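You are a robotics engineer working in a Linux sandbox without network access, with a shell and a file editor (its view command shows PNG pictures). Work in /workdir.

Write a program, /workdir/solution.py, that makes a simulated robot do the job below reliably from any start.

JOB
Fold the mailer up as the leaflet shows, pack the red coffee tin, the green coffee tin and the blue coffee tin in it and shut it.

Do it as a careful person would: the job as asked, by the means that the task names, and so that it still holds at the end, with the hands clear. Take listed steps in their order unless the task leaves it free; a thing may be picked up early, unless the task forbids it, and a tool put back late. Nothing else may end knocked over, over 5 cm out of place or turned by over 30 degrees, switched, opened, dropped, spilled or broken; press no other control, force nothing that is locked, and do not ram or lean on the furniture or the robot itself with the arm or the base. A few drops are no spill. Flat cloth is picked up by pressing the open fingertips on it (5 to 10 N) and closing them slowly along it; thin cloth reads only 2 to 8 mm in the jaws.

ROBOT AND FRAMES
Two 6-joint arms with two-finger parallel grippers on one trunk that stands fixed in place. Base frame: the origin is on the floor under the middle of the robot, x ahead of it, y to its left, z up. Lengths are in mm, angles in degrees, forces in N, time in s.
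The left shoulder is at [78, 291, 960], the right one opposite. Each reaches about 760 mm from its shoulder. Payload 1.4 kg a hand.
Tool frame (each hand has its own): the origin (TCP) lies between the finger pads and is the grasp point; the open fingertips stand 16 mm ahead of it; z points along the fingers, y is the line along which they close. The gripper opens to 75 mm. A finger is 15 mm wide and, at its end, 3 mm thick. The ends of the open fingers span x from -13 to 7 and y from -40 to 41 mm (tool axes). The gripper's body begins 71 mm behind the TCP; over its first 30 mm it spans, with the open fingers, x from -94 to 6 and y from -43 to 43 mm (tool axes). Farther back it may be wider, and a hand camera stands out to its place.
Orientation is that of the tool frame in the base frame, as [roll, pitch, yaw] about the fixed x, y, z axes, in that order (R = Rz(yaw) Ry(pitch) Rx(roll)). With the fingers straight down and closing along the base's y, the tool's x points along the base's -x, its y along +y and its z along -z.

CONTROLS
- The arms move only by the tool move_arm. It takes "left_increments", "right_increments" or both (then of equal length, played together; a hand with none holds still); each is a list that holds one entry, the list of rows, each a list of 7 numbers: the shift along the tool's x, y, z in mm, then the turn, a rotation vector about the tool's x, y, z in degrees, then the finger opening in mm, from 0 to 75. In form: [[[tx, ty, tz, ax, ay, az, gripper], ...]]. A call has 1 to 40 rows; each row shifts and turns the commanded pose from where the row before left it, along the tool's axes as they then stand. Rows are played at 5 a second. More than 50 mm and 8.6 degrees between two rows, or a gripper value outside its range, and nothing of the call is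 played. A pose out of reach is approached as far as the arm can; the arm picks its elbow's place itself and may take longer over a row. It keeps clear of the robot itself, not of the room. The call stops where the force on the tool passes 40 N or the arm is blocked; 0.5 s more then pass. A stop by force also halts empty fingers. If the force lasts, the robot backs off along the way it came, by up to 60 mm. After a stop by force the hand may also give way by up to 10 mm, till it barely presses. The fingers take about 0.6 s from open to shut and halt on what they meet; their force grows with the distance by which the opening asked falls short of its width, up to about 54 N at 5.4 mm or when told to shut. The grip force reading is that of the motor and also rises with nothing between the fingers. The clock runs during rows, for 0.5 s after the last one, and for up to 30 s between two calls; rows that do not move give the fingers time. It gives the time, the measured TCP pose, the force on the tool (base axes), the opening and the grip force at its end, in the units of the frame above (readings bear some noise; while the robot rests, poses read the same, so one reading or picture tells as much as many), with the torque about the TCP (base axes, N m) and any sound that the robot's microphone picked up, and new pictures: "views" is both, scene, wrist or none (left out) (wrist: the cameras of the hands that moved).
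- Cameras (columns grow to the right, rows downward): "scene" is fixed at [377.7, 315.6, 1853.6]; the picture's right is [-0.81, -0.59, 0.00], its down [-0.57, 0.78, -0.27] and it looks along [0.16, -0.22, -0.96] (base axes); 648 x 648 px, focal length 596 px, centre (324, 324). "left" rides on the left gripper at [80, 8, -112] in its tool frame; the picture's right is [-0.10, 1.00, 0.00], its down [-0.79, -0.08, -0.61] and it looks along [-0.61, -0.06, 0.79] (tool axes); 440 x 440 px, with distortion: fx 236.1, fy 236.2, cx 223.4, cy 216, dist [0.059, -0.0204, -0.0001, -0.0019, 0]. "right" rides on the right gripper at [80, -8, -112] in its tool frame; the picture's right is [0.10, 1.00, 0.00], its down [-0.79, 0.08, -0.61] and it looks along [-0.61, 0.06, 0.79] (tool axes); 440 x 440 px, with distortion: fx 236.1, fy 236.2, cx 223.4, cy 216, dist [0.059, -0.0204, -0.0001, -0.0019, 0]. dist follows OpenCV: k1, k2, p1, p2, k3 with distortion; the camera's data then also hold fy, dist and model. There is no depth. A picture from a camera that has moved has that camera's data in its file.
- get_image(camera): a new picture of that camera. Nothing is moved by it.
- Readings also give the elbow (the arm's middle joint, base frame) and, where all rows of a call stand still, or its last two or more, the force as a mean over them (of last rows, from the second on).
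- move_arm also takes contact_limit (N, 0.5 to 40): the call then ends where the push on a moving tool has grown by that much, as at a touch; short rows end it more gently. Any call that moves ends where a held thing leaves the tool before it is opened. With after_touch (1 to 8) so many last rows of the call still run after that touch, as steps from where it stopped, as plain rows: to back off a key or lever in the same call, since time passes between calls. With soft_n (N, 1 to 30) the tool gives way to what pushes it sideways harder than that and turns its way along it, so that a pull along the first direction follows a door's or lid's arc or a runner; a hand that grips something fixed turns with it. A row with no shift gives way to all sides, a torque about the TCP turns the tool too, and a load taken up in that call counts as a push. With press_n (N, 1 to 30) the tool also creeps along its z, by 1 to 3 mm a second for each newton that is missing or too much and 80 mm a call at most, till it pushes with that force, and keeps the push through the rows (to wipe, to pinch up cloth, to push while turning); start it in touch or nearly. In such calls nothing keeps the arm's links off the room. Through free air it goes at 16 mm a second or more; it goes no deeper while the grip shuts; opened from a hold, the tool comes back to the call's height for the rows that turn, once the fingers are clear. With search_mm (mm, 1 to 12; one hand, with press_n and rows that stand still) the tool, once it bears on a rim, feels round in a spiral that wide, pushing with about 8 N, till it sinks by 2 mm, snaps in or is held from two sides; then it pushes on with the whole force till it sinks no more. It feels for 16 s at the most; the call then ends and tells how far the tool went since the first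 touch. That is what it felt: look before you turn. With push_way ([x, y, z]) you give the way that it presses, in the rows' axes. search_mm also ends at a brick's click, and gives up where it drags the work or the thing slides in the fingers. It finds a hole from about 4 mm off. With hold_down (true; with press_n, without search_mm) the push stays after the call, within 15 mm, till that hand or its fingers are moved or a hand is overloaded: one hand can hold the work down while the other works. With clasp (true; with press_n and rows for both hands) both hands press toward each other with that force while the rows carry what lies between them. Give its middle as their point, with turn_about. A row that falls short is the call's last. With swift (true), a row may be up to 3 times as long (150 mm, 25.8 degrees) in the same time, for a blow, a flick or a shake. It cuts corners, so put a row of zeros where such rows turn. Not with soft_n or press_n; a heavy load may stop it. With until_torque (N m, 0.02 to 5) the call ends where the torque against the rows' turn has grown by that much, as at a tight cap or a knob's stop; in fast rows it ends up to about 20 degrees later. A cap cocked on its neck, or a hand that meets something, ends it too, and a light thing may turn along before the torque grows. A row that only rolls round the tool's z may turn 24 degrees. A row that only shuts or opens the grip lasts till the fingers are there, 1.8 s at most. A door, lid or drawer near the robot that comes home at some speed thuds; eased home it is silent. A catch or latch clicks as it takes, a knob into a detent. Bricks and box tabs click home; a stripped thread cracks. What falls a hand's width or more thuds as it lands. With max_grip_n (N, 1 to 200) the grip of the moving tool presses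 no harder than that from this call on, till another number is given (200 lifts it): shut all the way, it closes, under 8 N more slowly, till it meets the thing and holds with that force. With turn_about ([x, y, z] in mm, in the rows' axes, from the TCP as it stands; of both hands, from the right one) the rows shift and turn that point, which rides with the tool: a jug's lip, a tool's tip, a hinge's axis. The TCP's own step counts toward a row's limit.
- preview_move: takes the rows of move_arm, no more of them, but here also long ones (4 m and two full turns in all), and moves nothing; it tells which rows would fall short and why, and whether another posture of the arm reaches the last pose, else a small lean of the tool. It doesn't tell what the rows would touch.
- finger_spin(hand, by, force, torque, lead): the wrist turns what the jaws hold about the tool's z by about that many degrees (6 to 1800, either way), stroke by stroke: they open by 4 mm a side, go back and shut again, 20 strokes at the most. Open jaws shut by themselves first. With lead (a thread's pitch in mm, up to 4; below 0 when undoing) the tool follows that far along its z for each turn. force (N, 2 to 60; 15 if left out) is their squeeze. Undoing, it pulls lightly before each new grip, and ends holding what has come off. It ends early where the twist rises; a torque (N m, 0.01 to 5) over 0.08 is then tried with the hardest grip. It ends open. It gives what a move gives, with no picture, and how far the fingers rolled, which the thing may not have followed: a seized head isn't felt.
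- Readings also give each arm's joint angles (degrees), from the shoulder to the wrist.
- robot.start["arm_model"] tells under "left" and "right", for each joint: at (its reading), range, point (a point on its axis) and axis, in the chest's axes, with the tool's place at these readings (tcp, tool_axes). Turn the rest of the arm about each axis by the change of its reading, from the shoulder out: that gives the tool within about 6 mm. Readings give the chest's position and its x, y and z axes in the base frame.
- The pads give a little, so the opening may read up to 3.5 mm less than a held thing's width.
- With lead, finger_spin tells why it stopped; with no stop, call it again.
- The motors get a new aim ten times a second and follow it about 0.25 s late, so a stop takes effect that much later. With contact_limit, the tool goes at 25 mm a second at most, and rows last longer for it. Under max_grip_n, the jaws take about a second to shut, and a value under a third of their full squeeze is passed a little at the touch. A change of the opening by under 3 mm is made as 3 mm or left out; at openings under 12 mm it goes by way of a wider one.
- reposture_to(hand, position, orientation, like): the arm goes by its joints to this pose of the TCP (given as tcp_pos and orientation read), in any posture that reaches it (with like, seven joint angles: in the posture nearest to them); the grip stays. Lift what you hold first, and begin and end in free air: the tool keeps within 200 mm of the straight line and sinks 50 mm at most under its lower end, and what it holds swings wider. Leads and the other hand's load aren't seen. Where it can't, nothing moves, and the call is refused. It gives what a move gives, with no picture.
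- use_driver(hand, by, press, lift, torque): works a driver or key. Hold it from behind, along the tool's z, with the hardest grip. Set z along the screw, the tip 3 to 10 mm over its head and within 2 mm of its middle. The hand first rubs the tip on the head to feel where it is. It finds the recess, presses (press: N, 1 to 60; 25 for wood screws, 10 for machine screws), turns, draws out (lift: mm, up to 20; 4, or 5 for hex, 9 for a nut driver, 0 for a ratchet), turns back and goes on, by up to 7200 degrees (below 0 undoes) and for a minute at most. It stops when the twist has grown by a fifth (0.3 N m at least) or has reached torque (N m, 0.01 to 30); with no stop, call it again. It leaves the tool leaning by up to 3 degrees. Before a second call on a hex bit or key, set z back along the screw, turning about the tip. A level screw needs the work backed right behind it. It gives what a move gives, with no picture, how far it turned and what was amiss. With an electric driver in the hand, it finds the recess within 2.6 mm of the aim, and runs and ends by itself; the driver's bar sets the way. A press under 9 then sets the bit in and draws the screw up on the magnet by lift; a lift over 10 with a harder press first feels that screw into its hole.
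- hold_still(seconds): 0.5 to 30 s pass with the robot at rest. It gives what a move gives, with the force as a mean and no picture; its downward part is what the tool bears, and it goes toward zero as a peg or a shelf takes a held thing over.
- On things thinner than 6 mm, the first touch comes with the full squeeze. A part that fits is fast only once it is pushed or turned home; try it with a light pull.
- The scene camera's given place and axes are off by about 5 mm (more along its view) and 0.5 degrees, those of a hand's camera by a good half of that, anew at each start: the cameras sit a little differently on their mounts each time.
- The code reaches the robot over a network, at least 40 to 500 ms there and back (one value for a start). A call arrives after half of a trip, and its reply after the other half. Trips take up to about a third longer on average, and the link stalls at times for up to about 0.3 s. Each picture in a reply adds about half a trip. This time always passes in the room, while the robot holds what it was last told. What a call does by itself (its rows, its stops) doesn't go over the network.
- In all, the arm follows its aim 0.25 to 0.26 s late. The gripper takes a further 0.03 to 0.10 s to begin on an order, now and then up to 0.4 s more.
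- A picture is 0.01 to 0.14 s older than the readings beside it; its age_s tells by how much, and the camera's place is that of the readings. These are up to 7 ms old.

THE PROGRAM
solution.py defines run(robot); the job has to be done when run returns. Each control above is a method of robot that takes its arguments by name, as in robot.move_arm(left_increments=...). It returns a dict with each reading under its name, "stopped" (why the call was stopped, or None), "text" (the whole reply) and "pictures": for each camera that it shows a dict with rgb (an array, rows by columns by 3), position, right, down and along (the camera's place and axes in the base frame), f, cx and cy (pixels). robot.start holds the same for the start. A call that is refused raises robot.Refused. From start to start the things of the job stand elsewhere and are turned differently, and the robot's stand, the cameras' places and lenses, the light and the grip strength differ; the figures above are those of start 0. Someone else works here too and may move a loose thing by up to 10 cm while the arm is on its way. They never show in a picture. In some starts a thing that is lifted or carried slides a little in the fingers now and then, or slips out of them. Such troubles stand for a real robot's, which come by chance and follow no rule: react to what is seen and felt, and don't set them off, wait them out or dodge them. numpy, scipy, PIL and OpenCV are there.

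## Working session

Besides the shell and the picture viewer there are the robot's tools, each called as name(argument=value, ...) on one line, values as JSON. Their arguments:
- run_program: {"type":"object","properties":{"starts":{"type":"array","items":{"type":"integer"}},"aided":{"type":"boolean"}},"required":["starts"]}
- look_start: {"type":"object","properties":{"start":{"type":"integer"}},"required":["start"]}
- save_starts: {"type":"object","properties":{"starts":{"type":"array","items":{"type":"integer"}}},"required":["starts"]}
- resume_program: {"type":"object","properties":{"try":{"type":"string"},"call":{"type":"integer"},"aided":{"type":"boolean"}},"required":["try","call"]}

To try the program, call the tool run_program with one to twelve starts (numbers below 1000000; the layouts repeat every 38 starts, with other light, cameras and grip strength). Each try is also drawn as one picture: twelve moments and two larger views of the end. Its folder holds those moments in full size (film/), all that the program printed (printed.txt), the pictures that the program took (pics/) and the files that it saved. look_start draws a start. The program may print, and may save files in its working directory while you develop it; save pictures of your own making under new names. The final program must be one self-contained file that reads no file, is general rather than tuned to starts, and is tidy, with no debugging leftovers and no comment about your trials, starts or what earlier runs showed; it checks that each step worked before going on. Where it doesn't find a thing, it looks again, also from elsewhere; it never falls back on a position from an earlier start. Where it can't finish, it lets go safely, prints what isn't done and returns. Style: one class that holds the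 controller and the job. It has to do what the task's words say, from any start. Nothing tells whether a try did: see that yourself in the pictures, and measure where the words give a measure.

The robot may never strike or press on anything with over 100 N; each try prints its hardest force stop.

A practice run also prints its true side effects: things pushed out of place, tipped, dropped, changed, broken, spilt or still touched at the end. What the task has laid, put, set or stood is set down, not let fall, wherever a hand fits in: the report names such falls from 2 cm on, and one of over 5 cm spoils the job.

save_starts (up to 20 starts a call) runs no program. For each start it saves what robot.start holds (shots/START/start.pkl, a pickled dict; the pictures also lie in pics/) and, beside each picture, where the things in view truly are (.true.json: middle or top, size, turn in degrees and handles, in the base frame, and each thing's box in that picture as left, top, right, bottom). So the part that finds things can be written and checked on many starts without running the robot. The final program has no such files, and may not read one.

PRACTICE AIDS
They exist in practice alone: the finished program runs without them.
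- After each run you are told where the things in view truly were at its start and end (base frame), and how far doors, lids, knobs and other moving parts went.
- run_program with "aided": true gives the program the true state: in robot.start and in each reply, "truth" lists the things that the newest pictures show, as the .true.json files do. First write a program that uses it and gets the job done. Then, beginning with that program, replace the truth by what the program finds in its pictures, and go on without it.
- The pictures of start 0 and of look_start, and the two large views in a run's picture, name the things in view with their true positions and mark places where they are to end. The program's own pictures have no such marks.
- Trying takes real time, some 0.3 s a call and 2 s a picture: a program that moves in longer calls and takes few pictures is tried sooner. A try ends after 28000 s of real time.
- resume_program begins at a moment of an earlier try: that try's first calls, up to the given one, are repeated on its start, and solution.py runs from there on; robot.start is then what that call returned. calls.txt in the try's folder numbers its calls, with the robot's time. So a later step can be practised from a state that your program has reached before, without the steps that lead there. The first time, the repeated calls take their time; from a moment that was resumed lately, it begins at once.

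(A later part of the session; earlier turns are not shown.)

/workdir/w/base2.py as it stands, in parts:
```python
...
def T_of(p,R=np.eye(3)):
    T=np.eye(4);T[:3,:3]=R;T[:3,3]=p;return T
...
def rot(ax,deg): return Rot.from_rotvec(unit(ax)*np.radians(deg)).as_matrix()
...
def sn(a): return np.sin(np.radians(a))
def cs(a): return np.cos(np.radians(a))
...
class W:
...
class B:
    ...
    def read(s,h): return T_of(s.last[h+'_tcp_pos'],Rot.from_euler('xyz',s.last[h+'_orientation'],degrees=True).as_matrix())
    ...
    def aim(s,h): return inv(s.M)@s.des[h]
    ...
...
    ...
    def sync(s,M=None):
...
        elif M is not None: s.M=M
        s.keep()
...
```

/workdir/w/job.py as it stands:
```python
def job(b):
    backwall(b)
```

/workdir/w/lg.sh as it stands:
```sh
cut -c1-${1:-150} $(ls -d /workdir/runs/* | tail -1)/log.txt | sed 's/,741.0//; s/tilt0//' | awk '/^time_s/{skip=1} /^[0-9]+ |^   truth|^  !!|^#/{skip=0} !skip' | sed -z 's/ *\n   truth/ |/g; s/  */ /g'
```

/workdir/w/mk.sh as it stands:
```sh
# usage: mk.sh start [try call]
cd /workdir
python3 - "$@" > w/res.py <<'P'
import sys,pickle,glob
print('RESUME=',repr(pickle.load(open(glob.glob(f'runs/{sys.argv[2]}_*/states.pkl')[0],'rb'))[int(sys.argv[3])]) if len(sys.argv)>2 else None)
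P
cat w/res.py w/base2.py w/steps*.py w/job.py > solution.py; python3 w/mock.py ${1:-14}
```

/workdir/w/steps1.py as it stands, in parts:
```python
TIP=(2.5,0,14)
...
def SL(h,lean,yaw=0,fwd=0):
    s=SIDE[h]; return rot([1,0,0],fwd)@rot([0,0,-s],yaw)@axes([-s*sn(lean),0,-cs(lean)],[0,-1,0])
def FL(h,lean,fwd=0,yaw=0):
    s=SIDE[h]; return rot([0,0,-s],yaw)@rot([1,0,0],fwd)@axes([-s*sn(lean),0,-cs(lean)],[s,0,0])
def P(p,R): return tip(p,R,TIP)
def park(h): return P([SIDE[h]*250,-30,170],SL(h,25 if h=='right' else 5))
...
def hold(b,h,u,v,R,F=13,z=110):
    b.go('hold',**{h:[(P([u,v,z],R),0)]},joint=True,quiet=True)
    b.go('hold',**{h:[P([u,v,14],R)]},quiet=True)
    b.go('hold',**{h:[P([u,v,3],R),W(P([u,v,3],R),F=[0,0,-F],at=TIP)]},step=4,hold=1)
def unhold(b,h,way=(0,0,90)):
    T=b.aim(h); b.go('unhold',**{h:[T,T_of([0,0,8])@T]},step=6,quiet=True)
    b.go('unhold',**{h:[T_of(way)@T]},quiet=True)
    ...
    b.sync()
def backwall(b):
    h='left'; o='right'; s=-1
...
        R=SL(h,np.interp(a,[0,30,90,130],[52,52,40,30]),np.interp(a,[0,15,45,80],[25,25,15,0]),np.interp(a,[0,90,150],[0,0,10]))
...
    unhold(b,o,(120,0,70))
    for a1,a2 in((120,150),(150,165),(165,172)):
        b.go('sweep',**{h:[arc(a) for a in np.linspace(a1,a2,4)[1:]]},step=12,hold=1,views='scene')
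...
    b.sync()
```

```bash
cd /workdir; python3 - <<'E'
s=open('w/steps1.py').read()
a=s.index("def backwall(")
s=s[:a]+'''def backwall(b):
    h='left'; o='right'; s=-1
    at=lambda a,u,r=134: np.array([s*u,66.5+r*cs(a),1.5+r*sn(a)])
    LOW=(2.5,39,14)
    wedge=lambda a,u,F=None: W(tip(at(a,u),rot([1,0,0],max(a-10,0)*.5)@SL(h,66,22),LOW),75,F,LOW)
    b.go('pre',**{h:wedge(15,180)},joint=True,quiet=True)
    hold(b,o,75,-20,SL(o,50,30),F=16)
    b.go('low',**{h:[wedge(4,170),wedge(.6,162)]},step=8,hold=1,at=LOW)
    b.go('under',**{h:[wedge(.6,140),wedge(1,112)]},step=8,hold=1,at=LOW)
    b.go('in',**{h:[wedge(5,100),wedge(8,88)]},step=8,hold=1,at=LOW,views='scene')
    for a1,a2 in((8,30),(30,65)):
        b.go('lift',**{h:[wedge(a,88) for a in np.linspace(a1,a2,4)[1:]]},step=12,views='scene',at=LOW)
    b.go('out',**{h:[wedge(45,88),wedge(25,95),wedge(22,175)]},step=15,views='scene',at=LOW)
    def arc(a,u=88,r=134):
        R=SL(h,np.interp(a,[0,30,90,130],[52,52,40,30]),np.interp(a,[0,15,45,80],[25,25,15,0]),np.interp(a,[0,90,150],[0,0,10]))
        return W(P(at(a,u,r),R),0)
    b.go('pre',**{h:[(b.aim(h),0),arc(10,175),arc(4,165)]},hold=1,quiet=True)
    b.go('under',**{h:[arc(4,88)]},step=12)
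    for a1,a2 in((4,45),(45,90),(90,120)):
        b.go('sweep',**{h:[arc(a) for a in np.linspace(a1,a2,5)[1:]]},step=14,views='scene')
    unhold(b,o,(120,0,70))
    for a1,a2 in((120,150),(150,165),(165,172)):
        b.go('sweep',**{h:[arc(a) for a in np.linspace(a1,a2,4)[1:]]},step=12,hold=1,views='scene')
    b.go('return',**{h:[arc(a) for a in np.linspace(172,70,9)[1:]]+[arc(70,190)]},step=20,hold=1,views='scene')
    b.sync()
'''
open('w/steps1.py','w').write(s)
E
w/mk.sh 14 024 53
```

```text
mock time 54
```

resume_program(try="runs/024_start14", call=53, aided=true)

```text
start 14: the program ran to its end; ended at 184 s after 21 calls; force stops 0; side effects: none; picture: runs/026_start14/film.png
truly, at the start (base frame, mm): mailer middle [353.0, 66.0, 741.0], turned -102.0 degrees; coffee tin middle [488.0, -280.0, 768.0], turned 64.0 degrees; mailer inside top [357.0, 65.0, 743.0], turned -102.0 degrees; coffee tin middle [579.0, -307.0, 768.0], turned 73.0 degrees; coffee tin middle [670.0, -334.0, 768.0], turned 82.0 degrees; mailer front wall middle [258.0, 86.0, 741.0], turned to 0.0 degrees (shut 90.0, open 0.0); mailer right front ear middle [231.0, -46.0, 741.0], turned to -0.0 degrees (shut 90.0, open 0.0); mailer right outer wall middle [324.0, -71.0, 741.0], turned to 0.0 degrees (shut 90.0, open 0.0); mailer right wall top middle [317.0, -106.0, 741.0], turned to 0.0 degrees (shut 90.0, open 0.0); mailer right inner wall middle [310.0, -139.0, 741.0], turned to 0.0 degrees (shut 90.0, open 0.0); mailer back wall middle [449.0, 45.0, 741.0], turned to -0.0 degrees (shut 90.0, open 0.0); mailer right back ear middle [420.0, -86.0, 741.0], turned to 0.0 degrees (shut 90.0, open 0.0); mailer left front ear middle [286.0, 217.0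, 741.0], turned to -0.0 degrees (shut 90.0, open 0.0); mailer left outer wall middle [382.0, 202.0, 741.0], turned to 0.0 degrees (shut 90.0, open 0.0); mailer left wall top middle [389.0, 237.0, 741.0], turned to 0.0 degrees (shut 90.0, open 0.0); mailer left back ear middle [476.0, 177.0, 741.0], turned to 0.0 degrees (shut 90.0, open 0.0)
truly, at the end (base frame, mm): mailer middle [259.0, 92.0, 742.0], turned -43.0 degrees; coffee tin middle [488.0, -280.0, 768.0], turned 64.0 degrees; mailer inside top [262.0, 95.0, 743.0], turned -43.0 degrees; coffee tin middle [579.0, -307.0, 768.0], turned 73.0 degrees; coffee tin middle [670.0, -334.0, 768.0], turned 82.0 degrees; mailer right front ear middle [291.0, -70.0, 749.0], turned to 0.0 degrees (shut 90.0, open 0.0); mailer right inner wall middle [411.0, -51.0, 748.0], turned to 10.7 degrees (shut 90.0, open 0.0); mailer right wall top middle [386.0, -28.0, 742.0], turned to 0.5 degrees (shut 90.0, open 0.0); mailer right outer wall middle [361.0, -4.0, 742.0], turned to 0.0 degrees (shut 90.0, open 0.0); mailer tuck flap middle [384.0, 224.0, 930.0], turned to 0.1 degrees (shut 90.0, open 0.0); mailer right back ear middle [414.0, 60.0, 767.0], turned to 0.0 degrees (shut 90.0, open 0.0); mailer lid middle [351.0, 189.0, 851.0], turned to 0.9 degrees (shut 90.0, open 0.0); mailer front wall middle [193.0, 22.0, 749.0], turned to 13.5 degrees (shut 90.0, open 0.0); mailer right lid wing middle [439.0, 108.0, 852.0], turned to -1.4 degrees (shut 90.0, open 0.0); mailer left lid wing middle [260.0, 267.0, 856.0], turned to 18.1 degrees (shut 90.0, open 0.0); mailer back wall middle [316.0, 153.0, 768.0], turned to 58.0 degrees (shut 90.0, open 0.0)
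truly, parts that move: mailer front wall turns from 90 (shut) to 0 (open) degrees: 0 at the start, 0 to 13.5 on the way, 13.5 at the end; mailer right front ear turns from 90 (shut) to 0 (open) degrees: -0 at the start, -0 to -0 on the way, 0 at the end; mailer right outer wall turns from 90 (shut) to 0 (open) degrees: 0 at the start, 0 to 0.7 on the way, 0 at the end; mailer right wall top turns from 90 (shut) to 0 (open) degrees: 0 at the start, 0 to 0.5 on the way, 0.5 at the end; mailer right inner wall turns from 90 (shut) to 0 (open) degrees: 0 at the start, 0 to 10.7 on the way, 10.7 at the end; mailer back wall turns from 90 (shut) to 0 (open) degrees: -0 at the start, -0 to 118.5 on the way, 58 at the end; mailer right back ear turns from 90 (shut) to 0 (open) degrees: 0 at the start, 0 to 0 on the way, 0 at the end; mailer left front ear turns from 90 (shut) to 0 (open) degrees: -0 at the start, -0 to -0 on the way, 0 at the end
```

```bash
cd /workdir; w/lg.sh 170
```

```text
57 hold r [76 -22 4.9] e [0.6 -1.8 1.9] r [-0.1 0.3 0.2] F [0.4 -0.8 15.8] w 0.0 | @0,-0,0
58 low l [-160 202 4.3] e [2.2 1.1 1.4] r [0.5 -0.2 0.2] F [-1.4 1.9 0.5] w 74.5 | @0,-0,0
59 under l [-114 201 3.2] e [-1.9 0.5 -0.6] r [0.5 0.3 0.3] F [-0.7 2.5 -1.3] w 74.5 | @0,-0,0 LWG=22
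60 in l [-93 203 15.7] e [-5.0 4.1 -4.4] r [1.2 1.8 0.6] F [-2.8 3.4 -2.9] w 74.8 | @2,3,-1 BW=7 L=3 LWG=27
61 lift l [-92 188 62] e [-4.1 5.0 -7.0] r [0.6 2.5 1.2] F [-2.4 5.7 -4.3] w 74.8 | @2,3,-1 BW=26 L=7 LWG=31
62 lift l [-94 130 120] e [-6.4 6.5 -2.4] r [0.8 1.9 1.9] F [-1.5 4.2 -3.5] w 74.8 | @2,3,-1,tilt1 BW=62 LWG=33
63 out l [-176 191 54] e [-1.4 0.1 2.2] r [-0.0 0.4 -0.0] F [3.3 -4.0 1.3] w 74.5 | @2,3,-1 BW=24 L=0 LWG=17
65 under l [-91 206 10.4] e [-2.7 6.2 -0.4] r [0.9 0.5 0.0] F [-3.5 2.4 -1.0] w 0.0 | @3,6,-3 BW=23 LWG=33
66 sweep l [-93 166 94] e [-4.8 4.5 -2.4] r [0.7 0.8 0.2] F [-2.2 5.6 -1.8] w 0.0 | @4,7,-4 BW=53 L=5 LWG=38
67 sweep l [-90 75 133] e [-2.2 8.6 -2.6] r [2.0 0.3 -0.1] F [-2.1 4.9 -0.5] w 0.0 | @4,7,-4 BW=91 L=7 LWG=19
68 sweep l [-89 11.0 120] e [-0.6 11.5 2.0] r [2.4 -0.4 -0.1] F [-0.3 3.9 1.3] w 0.0 | @4,7,-4 BW=118 LWG=18 RWG=-10
71 sweep l [-87 -47 70] e [1.1 2.1 1.9] r [-0.2 -0.1 -0.0] F [-1.6 0.6 0.3] w 0.0 | @25,-100,41 BW=75 L=2
72 sweep l [-87 -60 37] e [0.6 3.4 0.9] r [-0.1 0.1 -0.0] F [-0.9 0.6 0.8] w 0.0 | @30,-105,44 BW=71
73 sweep l [-88 -65 22] e [-0.2 0.8 2.1] r [-0.3 0.1 -0.0] F [-0.3 -0.5 0.8] w 0.0 | @33,-107,45 BW=69
74 return l [-189 116 131] e [1.4 3.5 3.2] r [0.4 -0.0 0.3] F [1.4 -2.9 -0.6] w 0.0 | @36,-110,47 BW=58 L=1 RWG=-1
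# calls 74
```

```bash
cd /workdir; python3 - <<'E'
s=open('w/steps1.py').read()
a=s.index("def backwall(")
s=s[:a]+'''def backwall(b):
    h='left'; o='right'; s=-1
    at=lambda a,u,r=134: np.array([s*u,66.5+r*cs(a),1.5+r*sn(a)])
    LOW=(2.5,39,14)
    wedge=lambda a,u,F=None: W(tip(at(a,u),rot([1,0,0],max(a-10,0)*.5)@SL(h,66,22),LOW),75,F,LOW)
    b.go('pre',**{h:wedge(15,180)},joint=True,quiet=True)
    hold(b,o,85,-33,SL(o,55,45),F=22)
    b.go('low',**{h:[wedge(4,170),wedge(.6,162)]},step=8,hold=1,at=LOW)
    b.go('under',**{h:[wedge(.6,140),wedge(1,115),wedge(5,105),wedge(8,95)]},step=8,at=LOW)
    b.go('lift',**{h:[wedge(a,95) for a in np.linspace(8,78,7)[1:]]},step=12,at=LOW)
    b.go('out',**{h:[wedge(55,95),wedge(32,100),wedge(28,175)]},step=15,views='scene',at=LOW)
    def arc(a,u=100,r=134):
        R=SL(h,np.interp(a,[0,30,90,130],[52,52,40,30]),np.interp(a,[0,15,45,80],[25,25,15,0]),np.interp(a,[0,90,150],[0,0,10]))
        return W(P(at(a,u,r),R),0)
    b.go('pre',**{h:[(b.aim(h),0),arc(10,175),arc(4,165)]},hold=1,quiet=True)
    b.go('under',**{h:[arc(4,105)]},step=12)
    for a1,a2 in((4,60),(60,120),(120,147)):
        b.go('sweep',**{h:[arc(a,105 if a<40 else 92) for a in np.linspace(a1,a2,6)[1:]]},step=14,hold=1,views='scene')
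    b.go('return',**{h:[arc(a) for a in np.linspace(147,58,9)[1:]]+[arc(58,190)]},step=20,hold=1,views='scene')
    unhold(b,o,(60,0,110))
    b.sync()
def frontwall(b):
    h='right'; o='left'
    def arc(a,r,F=None):
        return W(P([75,-66.5-r*cs(a),1.5+r*sn(a)],FL(h,25,np.interp(a,[0,60,120],[22,22,10]))),0,F,TIP)
    b.go('pre',**{h:(T_of([0,0,100])@arc(2,75).T,0)},joint=True,quiet=True)
    b.go('pre',**{o:(P([-190,0,130],FL(o,40)),0)},joint=True,quiet=True)
    hold(b,o,-10,22,FL(o,40),F=22,z=90)
    b.go('down',**{h:[arc(8,74),arc(2,72)]},step=20,hold=1)
    push=lambda a,n,t: np.array([0,n*cs(a)+t*sn(a),-n*sn(a)+t*cs(a)])
    b.go('touch',**{h:[arc(2,61),arc(2,60,push(13,5,0))]},step=5,hold=1)
    b.go('lift',**{h:[arc(12,59,push(22,5,3)),arc(25,57,push(35,4,4.5))]},step=5,views='scene')
    b.go('lift',**{h:[arc(40,54,push(48,2,4.5)),arc(55,51,push(62,1,4.5)),arc(70,50,push(75,0,4.5)),arc(85,50,push(90,0,4.5))]},step=8,views='scene')
    b.go('over',**{h:[arc(a,50,push(a,0,5)) for a in(100,115,130,145)]},step=8,hold=1,views='scene')
    b.go('back',**{h:[arc(a,50) for a in(130,110,90,70,55)]+[T_of([0,-10,70])@arc(55,50).T]},step=15,views='scene')
    unhold(b,o,(-40,0,110))
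    b.sync()
'''
open('w/steps1.py','w').write(s)
E
cat > w/job.py <<'E'
def job(b):
    backwall(b)
    frontwall(b)
    b.go('park',left=park('left'),right=park('right'),joint=True,views='scene')
E
w/mk.sh 14 024 53
```

```text
margin hold right 1 -20.0 [46 48 146 -45 -2.9 84]
margin unhold right 0 -17.9 [46 46 144 -68 -0.3 89]
margin pre right 0 -4.6 [74 13.3 123 10.1 -11.4 -26]
margin down right 0 -14.2 [74 28 129 -11.1 -11.2 -26]
margin down right 1 -14.4 [74 30 129 -12.8 -11.1 -26]
margin touch right 0 -14.5 [72 31 128 -12.9 -10.2 -28]
margin touch right 1 -9.6 [71 31 128 -14.2 -13.5 -29]
margin lift right 0 -0.6 [71 29 128 -13.3 -14.4 -30]
mock time 93
```

```bash
cd /workdir; ls; ls w; ls runs; cat w/mk.sh; cat w/base2.py
```

```text
pics
runs
shots
solution.py
start0
w
base0.py
base1.py
base2.py
cal.pkl
calx.pkl
flat.py
geo.py
job.py
job_a.py
kin.py
lay.pkl
lay.py
leaf.png
lg.sh
m.png
mk.sh
mock.py
mont.py
ov0.png
ov1.png
ov2.png
ov3.png
ovx.png
r0.png
rect.py
res.py
s0.png
steps1.py
t1.py
t10.py
t2.py
t3.py
t4.py
t5.py
t6.py
t7.py
t8.py
t9.py
003_start13
004_start13
004_start14
005_start14
006_start14
007_start14
008_start14
009_start14
010_start14
011_start14
012_start14
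013_start14
014_start14
015_start14
016_start14
017_start14
018_start14
019_start14
020_start14
021_start14
022_start14
023_start14
024_start14
025_start14
026_start14
# usage: mk.sh start [try call]
cd /workdir
python3 - "$@" > w/res.py <<'P'
import sys,pickle,glob
print('RESUME=',repr(pickle.load(open(glob.glob(f'runs/{sys.argv[2]}_*/states.pkl')[0],'rb'))[int(sys.argv[3])]) if len(sys.argv)>2 else None)
P
cat w/res.py w/base2.py w/steps*.py w/job.py > solution.py; python3 w/mock.py ${1:-14}
import numpy as np, cv2, pickle, json
from scipy.spatial.transform import Rotation as Rot
np.set_printoptions(formatter={'float':lambda x:f'{x:.0f}' if abs(x)>=20 else f'{x:.1f}'},precision=1,suppress=True,linewidth=200)
inv=np.linalg.inv
HANDS=('left','right')
def T_of(p,R=np.eye(3)):
    T=np.eye(4);T[:3,:3]=R;T[:3,3]=p;return T
def unit(v):
    v=np.array(v,float);return v/np.linalg.norm(v)
def axes(z,x):
    z=unit(z);x=np.array(x,float);x=unit(x-z*(x@z));return np.column_stack([x,np.cross(z,x),z])
def rot(ax,deg): return Rot.from_rotvec(unit(ax)*np.radians(deg)).as_matrix()
def delta(x): return T_of(x[:3],Rot.from_rotvec(np.radians(x[3:])).as_matrix())
def vec(D): return np.r_[D[:3,3],np.degrees(Rot.from_matrix(D[:3,:3]).as_rotvec())]
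def about(p,ax,deg): return T_of(p)@T_of([0,0,0],rot(ax,deg))@T_of(-np.array(p,float))
def tip(p,R,at=(2.5,0,14)): return T_of(np.array(p,float)-R@np.array(at,float),R)
def sn(a): return np.sin(np.radians(a))
def cs(a): return np.cos(np.radians(a))
def ik(hand,T):
    R=T[:3,:3];p=T[:3,3]
    W=p-166.5*R[:,2]-44*R[:,0]
    d=W-[60,300 if hand=='left' else -300,960.]; az=np.arctan2(d[1],d[0]); er=np.array([np.cos(az),np.sin(az),0]); et=np.array([-er[1],er[0],0])
    z=R[:,2]; q5=np.arcsin(np.clip(z@et,-1,1)); pit=np.arctan2(z@er,z[2])%(2*np.pi)
    d4=er*np.sin(pit)+np.array([0,0,1])*np.cos(pit)
    J4=d-73.9*d4; r=J4@er-20; h=J4[2]; L=np.hypot(r,h)
    c=(L*L-264**2-252.2**2)/(2*264*252.2)
    e=np.arccos(np.clip(c,-1,1)); q2=np.arctan2(r,h)-np.arctan2(252.2*np.sin(e),264+252.2*np.cos(e)); q3=e+np.radians(13.77)
    q4=pit-q2-q3
    x0=np.cross(et,d4); y0=np.cross(z,x0)
    q6=np.arctan2(R[:,0]@y0,R[:,0]@x0)
    return np.degrees([az,q2,q3,q4,q5,q6]),L
HULL=np.array([[85,0,-122,1],[-44,0,-166,1],[-10,30,-90,1],[-10,-30,-90,1],[-75,30,-90,1],[-75,-30,-90,1],[0,0,10,1.]]).T; HR=np.array([25,40,22,22,22,22,12])
def margin(hand,T):
    q,L=ik(hand,T); p=T@HULL
    return min((np.hypot(np.maximum(p[0]-150,0),np.maximum(p[2]-850,0))-HR).min(),516-L,(88-abs(q[3]))*3,(88-abs(q[4]))*3,(118-abs(q[5]))*3,(118-q[1])*3,(175-q[2])*3)
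def fk(hand,q):
    a,q2,q3,q4,q5,q6=np.radians(q); er=np.array([np.cos(a),np.sin(a),0]); et=np.array([-er[1],er[0],0]); ez=np.array([0,0,1.])
    dd=lambda t: er*np.sin(t)+ez*np.cos(t)
    d4=dd(q2+q3+q4)
    W=np.array([60,300 if hand=='left' else -300,960.])+20*er+264*dd(q2)+252.2*dd(q2+q3-np.radians(13.77))+73.9*d4
    z=d4*np.cos(q5)+et*np.sin(q5); x0=np.cross(et,d4); x=x0*np.cos(q6)+np.cross(z,x0)*np.sin(q6)
    return T_of(W+166.5*z+44*x,np.column_stack([x,np.cross(z,x),z]))
CAL={14:{'left':[-1.11,-0.16,0.71,-0.6,1.64,-1.27],'right':[-0.79,0.63,0,2.04,-0.8,1.75]}}
FLEX=.13

STIFF=np.array([300,380,220,13,13.5,10.])
def give(h,q,force,at):
    """joint lead (deg) that makes the tool push with force (base axes) at the tool point at"""
    p=np.r_[at,1]; P=fk(h,q)@p
    J=np.array([(fk(h,q+d)@p-P)[:3] for d in np.eye(6)*.01])/1000/np.radians(.01)
    return np.degrees(J@force/STIFF)*(1+FLEX)
class Stop(Exception): pass
class W:
    def __init__(s,T=None,grip=None,F=None,at=(2.5,0,14)): s.T=T;s.grip=grip;s.F=F;s.at=at
class B:
    def __init__(s,robot,M,dq):
        s.r=robot; s.last=robot.start; s.dq={h:np.array(dq[h]) for h in HANDS}
        s.cmd={h:s.read(h) for h in HANDS}; s.M=M
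        s.des={h:M@s.now(h) for h in HANDS}; s.lead={h:np.zeros(6) for h in HANDS}
        s.grip={h:float(np.clip(s.last[h+'_grip_width'],0,75)) for h in HANDS}
        s.log=[]; s.f=open('log.txt','w'); s.n=0; s.th={}; s.states={}
        if RESUME:
            st=pickle.loads(RESUME); s.__dict__.update(st)
    def keep(s): s.states[s.n]=pickle.dumps({k:getattr(s,k) for k in('cmd','des','lead','grip','M','n','th','dq')})
    def p(s,*a): print(*a,file=s.f,flush=True)
    def read(s,h): return T_of(s.last[h+'_tcp_pos'],Rot.from_euler('xyz',s.last[h+'_orientation'],degrees=True).as_matrix())
    def now(s,h): q=ik(h,s.read(h))[0]; return inv(s.M)@fk(h,q+s.dq[h]-FLEX*(ik(h,s.cmd[h])[0]-q))
    def aim(s,h): return inv(s.M)@s.des[h]
    def force(s,h): return s.M[:3,:3].T@s.last.get(h+'_mean force',s.last[h+'_contact_force'])
    def torque(s,h): return s.M[:3,:3].T@s.last[h+'_torque']
    def width(s,h): return s.last[h+'_grip_width']
    def go(s,tag='',step=30,ang=7,hold=0,joint=False,at=(2.5,0,14),quiet=False,**kw):
        tg={h:kw.pop(h) for h in HANDS if h in kw}
        tg={h:(v if isinstance(v,list) else [v]) for h,v in tg.items()}
        K=max(len(v) for v in tg.values()); rows={h:[] for h in tg}
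        for k in range(K):
            seg={}; n=1
            for h,v in tg.items():
                w=v[min(k,len(v)-1)]
                w=W(*w) if isinstance(w,tuple) else w if isinstance(w,W) else W(w)
                if w.grip is not None: s.grip[h]=w.grip
                A=s.des[h]; Z=A if w.T is None else s.M@w.T
                lead=give(h,ik(h,Z)[0],s.M[:3,:3]@w.F,w.at) if w.F is not None else s.lead[h] if w.T is None else np.zeros(6)
                seg[h]=(A,Z,lead); d=vec(inv(s.cmd[h])@fk(h,ik(h,Z)[0]+lead-s.dq[h]))
                n=max(n,np.linalg.norm(d[:3])/step,np.linalg.norm(d[3:])/ang)
            n=int(np.ceil(n*(1.25 if joint else 1)-1e-6))
            for h,(A,Z,lead) in seg.items():
                d=vec(inv(A)@Z); qa,qb=ik(h,A)[0],ik(h,Z)[0]; mm=99
                for i in range(1,n+1):
                    q=qa+(qb-qa)*i/n if joint else ik(h,A@delta(d*i/n))[0]
                    T=fk(h,q-s.dq[h]+s.lead[h]+(lead-s.lead[h])*i/n); mm=min(mm,margin(h,T),99 if joint else 516-ik(h,A@delta(d*i/n))[1])
                    rows[h].append([*map(float,vec(inv(s.cmd[h])@T)),float(s.grip[h])]); s.cmd[h]=T
                s.des[h]=Z; s.lead[h]=lead
                if mm<2: s.p('  !! margin',tag,h,k,round(mm,1),ik(h,T)[0]); print('margin',tag,h,k,round(mm,1),ik(h,T)[0])
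        for h in tg: rows[h]+=[[0,0,0,0,0,0,float(s.grip[h])]]*hold
        N=len(rows[h]); views=kw.pop('views',None); bad=False
        for i in range(0,N,40):
            a={h+'_increments':[rows[h][i:i+40]] for h in tg}
            if views and i+40>=N: a['views']=views
            s.last=s.r.move_arm(**a,**kw); s.n+=1
            for l in s.last.get('text','').split('\n'):
                if 'reach' in l or 'sound' in l or 'heard' in l or 'click' in l: s.p('  !!',tag,l[:250]); bad|='reach' in l
            if s.last['stopped'] or bad: break
        s.log.append((tag,dict(s.cmd),s.last))
        for h in tg:
            T=s.now(h); A=s.aim(h)
            if not quiet or s.last['stopped']: s.p(s.n,tag,h[0],(T@np.r_[at,1])[:3],'e',((T-A)@np.r_[at,1])[:3],'r',vec(T@inv(A))[3:],'F',s.force(h),'w',s.last[h+'_grip_width'],(s.last['stopped'] or '')[:110],s.last.get('sound',''))
        if views or not quiet: s.truth()
        if s.last['stopped']:
            for h in tg: s.cmd[h]=s.read(h); s.des[h]=s.M@s.now(h); s.lead[h]=np.zeros(6)
        s.keep()
        if bad or (s.last['stopped'] and 'contact_limit' not in kw): raise Stop
        return s.last
    def look(s,cam='scene'):
        r=s.r.get_image(camera=cam); s.n+=1; s.log.append(('img',dict(s.cmd),r)); s.truth(r); s.keep(); return r
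    def truth(s,r=None):
        o=[]
        for t in (r or s.last).get('truth') or []:
            if t['name']=='mailer':
                s.th['M']=t; d=vec(inv(s.M)@GAUGE@MT(*t['centre'][:2],t['yaw'])); o.append(f"@{d[0]:.0f},{d[1]:.0f},{d[5]:.0f}"+(f",tilt{t['tilt']}" if t['tilt'] else ''))
            elif 'now' in t:
                k=''.join(w[0] for w in t['name'].split()[1:]).upper().replace('LW','WG') if 'wing' in t['name'] else ''.join(w[0] for w in t['name'].split()[1:]).upper()
                if abs(t['now']-s.th.get('_'+k,0))>.7: o.append(k+f"={t['now']:.0f}"); s.th['_'+k]=t['now']
                s.th[k]=t['now']
        s.p("   truth"," ".join(sorted(o)))
    def sync(s,M=None):
        if 'M' in s.th and hasattr(s.r,'preview_move'): t=s.th['M']; s.M=GAUGE@MT(*t['centre'][:2],t['yaw'])
        elif M is not None: s.M=M
        s.keep()
    def done(s): pickle.dump(s.log,open('log.pkl','wb')); pickle.dump(s.states,open('states.pkl','wb')); s.p('# calls',s.n)
def MT(x,y,yaw): return delta([x,y,740,0,0,yaw])
GAUGE=MT(353,66,-102)@delta([3.58,-2.64,0,0,0,-.7])@inv(MT(353,66,-102))
def run(robot):
    b=B(robot,GAUGE@MT(353,66,-102),CAL[14])
    try: job(b)
    except Stop: pass
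    b.done()
```

```bash
cd /workdir; cat w/steps1.py; cat w/job.py; cat w/job_a.py; cat w/mock.py; cat w/lg.sh
```

```text
TIP=(2.5,0,14)
SIDE={'right':1,'left':-1}; OTHER={'left':'right','right':'left'}
def SL(h,lean,yaw=0,fwd=0):
    s=SIDE[h]; return rot([1,0,0],fwd)@rot([0,0,-s],yaw)@axes([-s*sn(lean),0,-cs(lean)],[0,-1,0])
def FL(h,lean,fwd=0,yaw=0):
    s=SIDE[h]; return rot([0,0,-s],yaw)@rot([1,0,0],fwd)@axes([-s*sn(lean),0,-cs(lean)],[s,0,0])
def P(p,R): return tip(p,R,TIP)
def park(h): return P([SIDE[h]*250,-30,170],SL(h,25 if h=='right' else 5))
def away(h): return P([SIDE[h]*(400 if h=='right' else 300),-60,170],SL(h,0))
def hold(b,h,u,v,R,F=13,z=110):
    b.go('hold',**{h:[(P([u,v,z],R),0)]},joint=True,quiet=True)
    b.go('hold',**{h:[P([u,v,14],R)]},quiet=True)
    b.go('hold',**{h:[P([u,v,3],R),W(P([u,v,3],R),F=[0,0,-F],at=TIP)]},step=4,hold=1)
def unhold(b,h,way=(0,0,90)):
    T=b.aim(h); b.go('unhold',**{h:[T,T_of([0,0,8])@T]},step=6,quiet=True)
    b.go('unhold',**{h:[T_of(way)@T]},quiet=True)
def drag(b,x,y,yaw,F=9):
    D=inv(b.M)@MT(x,y,yaw); d=vec(D); R={h:SL(h,20 if h=='right' else 0) for h in HANDS}
    p={h:np.array([SIDE[h]*140,0,0.]) for h in HANDS}
    def Q(h,t,z=3,F=0,fr=0):
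        q=(delta(d*t)@np.r_[p[h],1])[:3]; way=unit((D@np.r_[p[h],1])[:3]-p[h])
        return W(P(q+[0,0,z],rot([0,0,1],d[5]*t)@R[h]),0,way*fr*F+[0,0,-F],TIP)
    both=lambda *ks: {h:[Q(h,*k) for k in ks] for h in HANDS}
    b.go('over',**both((0,100)),joint=True,quiet=True)
    b.go('down',**both((0,14)),quiet=True)
    b.go('press',**both((0,3),(0,3,F)),step=4,hold=1)
    b.go('drag',**both((0,3,F,.4),(.5,3,F,.5),(1,3,F,.5)),step=10,hold=1)
    b.go('up',**both((1,3,F),(1,3),(1,14)),step=6,quiet=True)
    b.go('up',**both((1,100)),quiet=True)
    b.go('park',left=park('left'),right=park('right'),joint=True,quiet=True,views='scene')
    b.sync(MT(x,y,yaw))
def pinch(b,edge,out,top=36,N=11,Pn=24,gap=7,tilt=4.3):
    out=np.array([*out,0.]); ax=np.cross(out,[0,0,1]); down=np.array([0,0,-1.]); e=np.array([*edge,0.]); best=[]
    for h in HANDS:
        for xdir in(ax,-ax):
            for fwd in range(-30,31,5):
                R0=rot(ax,-tilt)@axes(-xdir*sn(fwd)+down*cs(fwd),xdir); cx=6 if fwd>5 else -1 if fwd<-5 else 2.5; sy=-np.sign(R0[:,1]@out)
                T0=tip(e+out*gap,R0,(cx,-sy*37.5,14)); T1=about(e-out*65,ax,top+4)@T0
                m=min(margin(h,b.M@T) for T in(T0,T_of([0,0,70])@T0,T1,T_of([0,0,30])@T1))
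                best.append((min(m,12)-abs(fwd)*.2+m*.001,h,fwd,cx,sy,T0,m))
    _,h,fwd,cx,sy,T0,m=max(best,key=lambda c:c[0]); b.p('# pinch',edge,h,fwd,round(m))
    IN=(cx,sy*37.5,14); OUT=(cx,-sy*37.5,14); up=lambda z,T=T0: T_of([0,0,z])@T
    o=OTHER[h]
    if np.linalg.norm((b.aim(o)-away(o))[:3,3])>20: b.go('away',**{o:away(o)},joint=True,quiet=True)
    b.go('pre',**{h:(up(70),75)},joint=True,quiet=True)
    b.go('down',**{h:up(10)},hold=1,at=OUT)
    b.go('land',**{h:[T0,W(T0,F=down*10,at=OUT)]},step=3,hold=1,at=OUT)
    for k in range(4):
        b.go('load',**{h:W(about((b.now(h)@np.r_[OUT,1])[:3],ax,.6)@b.now(h),F=down*Pn*.9,at=IN)},step=5,hold=1,at=IN)
        lever=b.torque(h)@ax*1000/max(b.force(h)[2],1); b.p('# lever',round(lever))
        if lever<-10: break
    T=b.aim(h); b.go('close',**{h:W(grip=0)},hold=6,max_grip_n=N,at=IN)
    w=b.width(h); IN=(cx,sy*w/2,14); T=b.now(h); p=(T@np.r_[IN,1])[:3]; p[2]=(b.aim(h)@np.r_[IN,1])[2]; T=tip(p,T[:3,:3],IN)
    Q=lambda a,F,grip=None: W(about(p,ax,a)@T,grip,down*F,IN)
    b.go('rot',**{h:[Q(0,Pn),Q(12,Pn)]},ang=2.5,at=IN)
    b.go('rot',**{h:Q(top,Pn+2)},ang=2.5,at=IN)
    T=b.aim(h); b.go('open',**{h:[W(T,75),W(T_of([0,0,6])@T)]},step=12,hold=1,max_grip_n=200,quiet=True)
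    b.go('off',**{h:[T_of([0,0,35])@T,up(70)]},views='scene',quiet=True)
    b.sync()
def backwall(b):
    h='left'; o='right'; s=-1
    at=lambda a,u,r=134: np.array([s*u,66.5+r*cs(a),1.5+r*sn(a)])
    LOW=(2.5,39,14)
    wedge=lambda a,u,F=None: W(tip(at(a,u),rot([1,0,0],max(a-10,0)*.5)@SL(h,66,22),LOW),75,F,LOW)
    b.go('pre',**{h:wedge(15,180)},joint=True,quiet=True)
    hold(b,o,85,-33,SL(o,55,45),F=22)
    b.go('low',**{h:[wedge(4,170),wedge(.6,162)]},step=8,hold=1,at=LOW)
    b.go('under',**{h:[wedge(.6,140),wedge(1,115),wedge(5,105),wedge(8,95)]},step=8,at=LOW)
    b.go('lift',**{h:[wedge(a,95) for a in np.linspace(8,78,7)[1:]]},step=12,at=LOW)
    b.go('out',**{h:[wedge(55,95),wedge(32,100),wedge(28,175)]},step=15,views='scene',at=LOW)
    def arc(a,u=100,r=134):
        R=SL(h,np.interp(a,[0,30,90,130],[52,52,40,30]),np.interp(a,[0,15,45,80],[25,25,15,0]),np.interp(a,[0,90,150],[0,0,10]))
        return W(P(at(a,u,r),R),0)
    b.go('pre',**{h:[(b.aim(h),0),arc(10,175),arc(4,165)]},hold=1,quiet=True)
    b.go('under',**{h:[arc(4,105)]},step=12)
    for a1,a2 in((4,60),(60,120),(120,147)):
        b.go('sweep',**{h:[arc(a,105 if a<40 else 92) for a in np.linspace(a1,a2,6)[1:]]},step=14,hold=1,views='scene')
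    b.go('return',**{h:[arc(a) for a in np.linspace(147,58,9)[1:]]+[arc(58,190)]},step=20,hold=1,views='scene')
    unhold(b,o,(60,0,110))
    b.sync()
def frontwall(b):
    h='right'; o='left'
    def arc(a,r,F=None):
        return W(P([75,-66.5-r*cs(a),1.5+r*sn(a)],FL(h,25,np.interp(a,[0,60,120],[22,22,10]))),0,F,TIP)
    b.go('pre',**{h:(T_of([0,0,100])@arc(2,75).T,0)},joint=True,quiet=True)
    b.go('pre',**{o:(P([-190,0,130],FL(o,40)),0)},joint=True,quiet=True)
    hold(b,o,-10,22,FL(o,40),F=22,z=90)
    b.go('down',**{h:[arc(8,74),arc(2,72)]},step=20,hold=1)
    push=lambda a,n,t: np.array([0,n*cs(a)+t*sn(a),-n*sn(a)+t*cs(a)])
    b.go('touch',**{h:[arc(2,61),arc(2,60,push(13,5,0))]},step=5,hold=1)
    b.go('lift',**{h:[arc(12,59,push(22,5,3)),arc(25,57,push(35,4,4.5))]},step=5,views='scene')
    b.go('lift',**{h:[arc(40,54,push(48,2,4.5)),arc(55,51,push(62,1,4.5)),arc(70,50,push(75,0,4.5)),arc(85,50,push(90,0,4.5))]},step=8,views='scene')
    b.go('over',**{h:[arc(a,50,push(a,0,5)) for a in(100,115,130,145)]},step=8,hold=1,views='scene')
    b.go('back',**{h:[arc(a,50) for a in(130,110,90,70,55)]+[T_of([0,-10,70])@arc(55,50).T]},step=15,views='scene')
    unhold(b,o,(-40,0,110))
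    b.sync()
def job(b):
    backwall(b)
    frontwall(b)
    b.go('park',left=park('left'),right=park('right'),joint=True,views='scene')
def job(b):
    b.go('park',left=(park('left'),0),right=(park('right'),0),joint=True,quiet=True)
    drag(b,370,130,-90)
    pinch(b,(238,0),(1,0))
    pinch(b,(-55,-128.7),(0,-1))
    pinch(b,(-238,0),(-1,0))
    pinch(b,(-150,195),(-1,0),top=34)
    backwall(b)
"""Offline stand-in: perfect tracking, no physics. usage: mock.py start"""
import sys,pickle,os,importlib.util,numpy as np
from scipy.spatial.transform import Rotation as Rot
class Mock:
    class Refused(Exception): pass
    def __init__(s,st):
        s.start=st; s.st=dict(st); s.t=0; s.st['truth']=[dict(t,now=15) if 'now' in t else t for t in __import__('json').load(open(f'/workdir/shots/{sys.argv[1]}/pics/000_scene.true.json'))['things']]
    def move_arm(s,**kw):
        s.st=dict(s.st)
        for h in('left','right'):
            if h+'_increments' not in kw: continue
            p=np.array(s.st[h+'_tcp_pos']); R=Rot.from_euler('xyz',s.st[h+'_orientation'],degrees=True)
            rows=kw[h+'_increments'][0]; assert 1<=len(rows)<=40
            for r in rows:
                assert np.linalg.norm(r[:3])<=50 and np.linalg.norm(r[3:6])<=8.6 and 0<=r[6]<=75,r
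                p=p+R.apply(r[:3]); R=R*Rot.from_rotvec(r[3:6],degrees=True)
            s.st[h+'_tcp_pos']=p; s.st[h+'_orientation']=R.as_euler('xyz',degrees=True); s.st[h+'_grip_width']=rows[-1][6]
        for h in('left','right'): s.st[h+'_grip_width']=max(s.st[h+'_grip_width'],0) if 'max_grip_n' not in kw or kw['max_grip_n']>100 else 68
        s.st['time_s']+=len(rows)*.2+.7
        return s.st
    def get_image(s,camera): return s.st
    def hold_still(s,seconds): return s.st
if __name__=='__main__':
    st=pickle.load(open(f'/workdir/shots/{sys.argv[1]}/start.pkl','rb'))
    sp=importlib.util.spec_from_file_location('sol','/workdir/solution.py'); m=importlib.util.module_from_spec(sp); sp.loader.exec_module(m)
    os.makedirs('/tmp/mock',exist_ok=True); os.chdir('/tmp/mock'); r=Mock(st); m.run(r); print('mock time',round(r.st['time_s']))
cut -c1-${1:-150} $(ls -d /workdir/runs/* | tail -1)/log.txt | sed 's/,741.0//; s/tilt0//' | awk '/^time_s/{skip=1} /^[0-9]+ |^   truth|^  !!|^#/{skip=0} !skip' | sed -z 's/ *\n   truth/ |/g; s/  */ /g'
```

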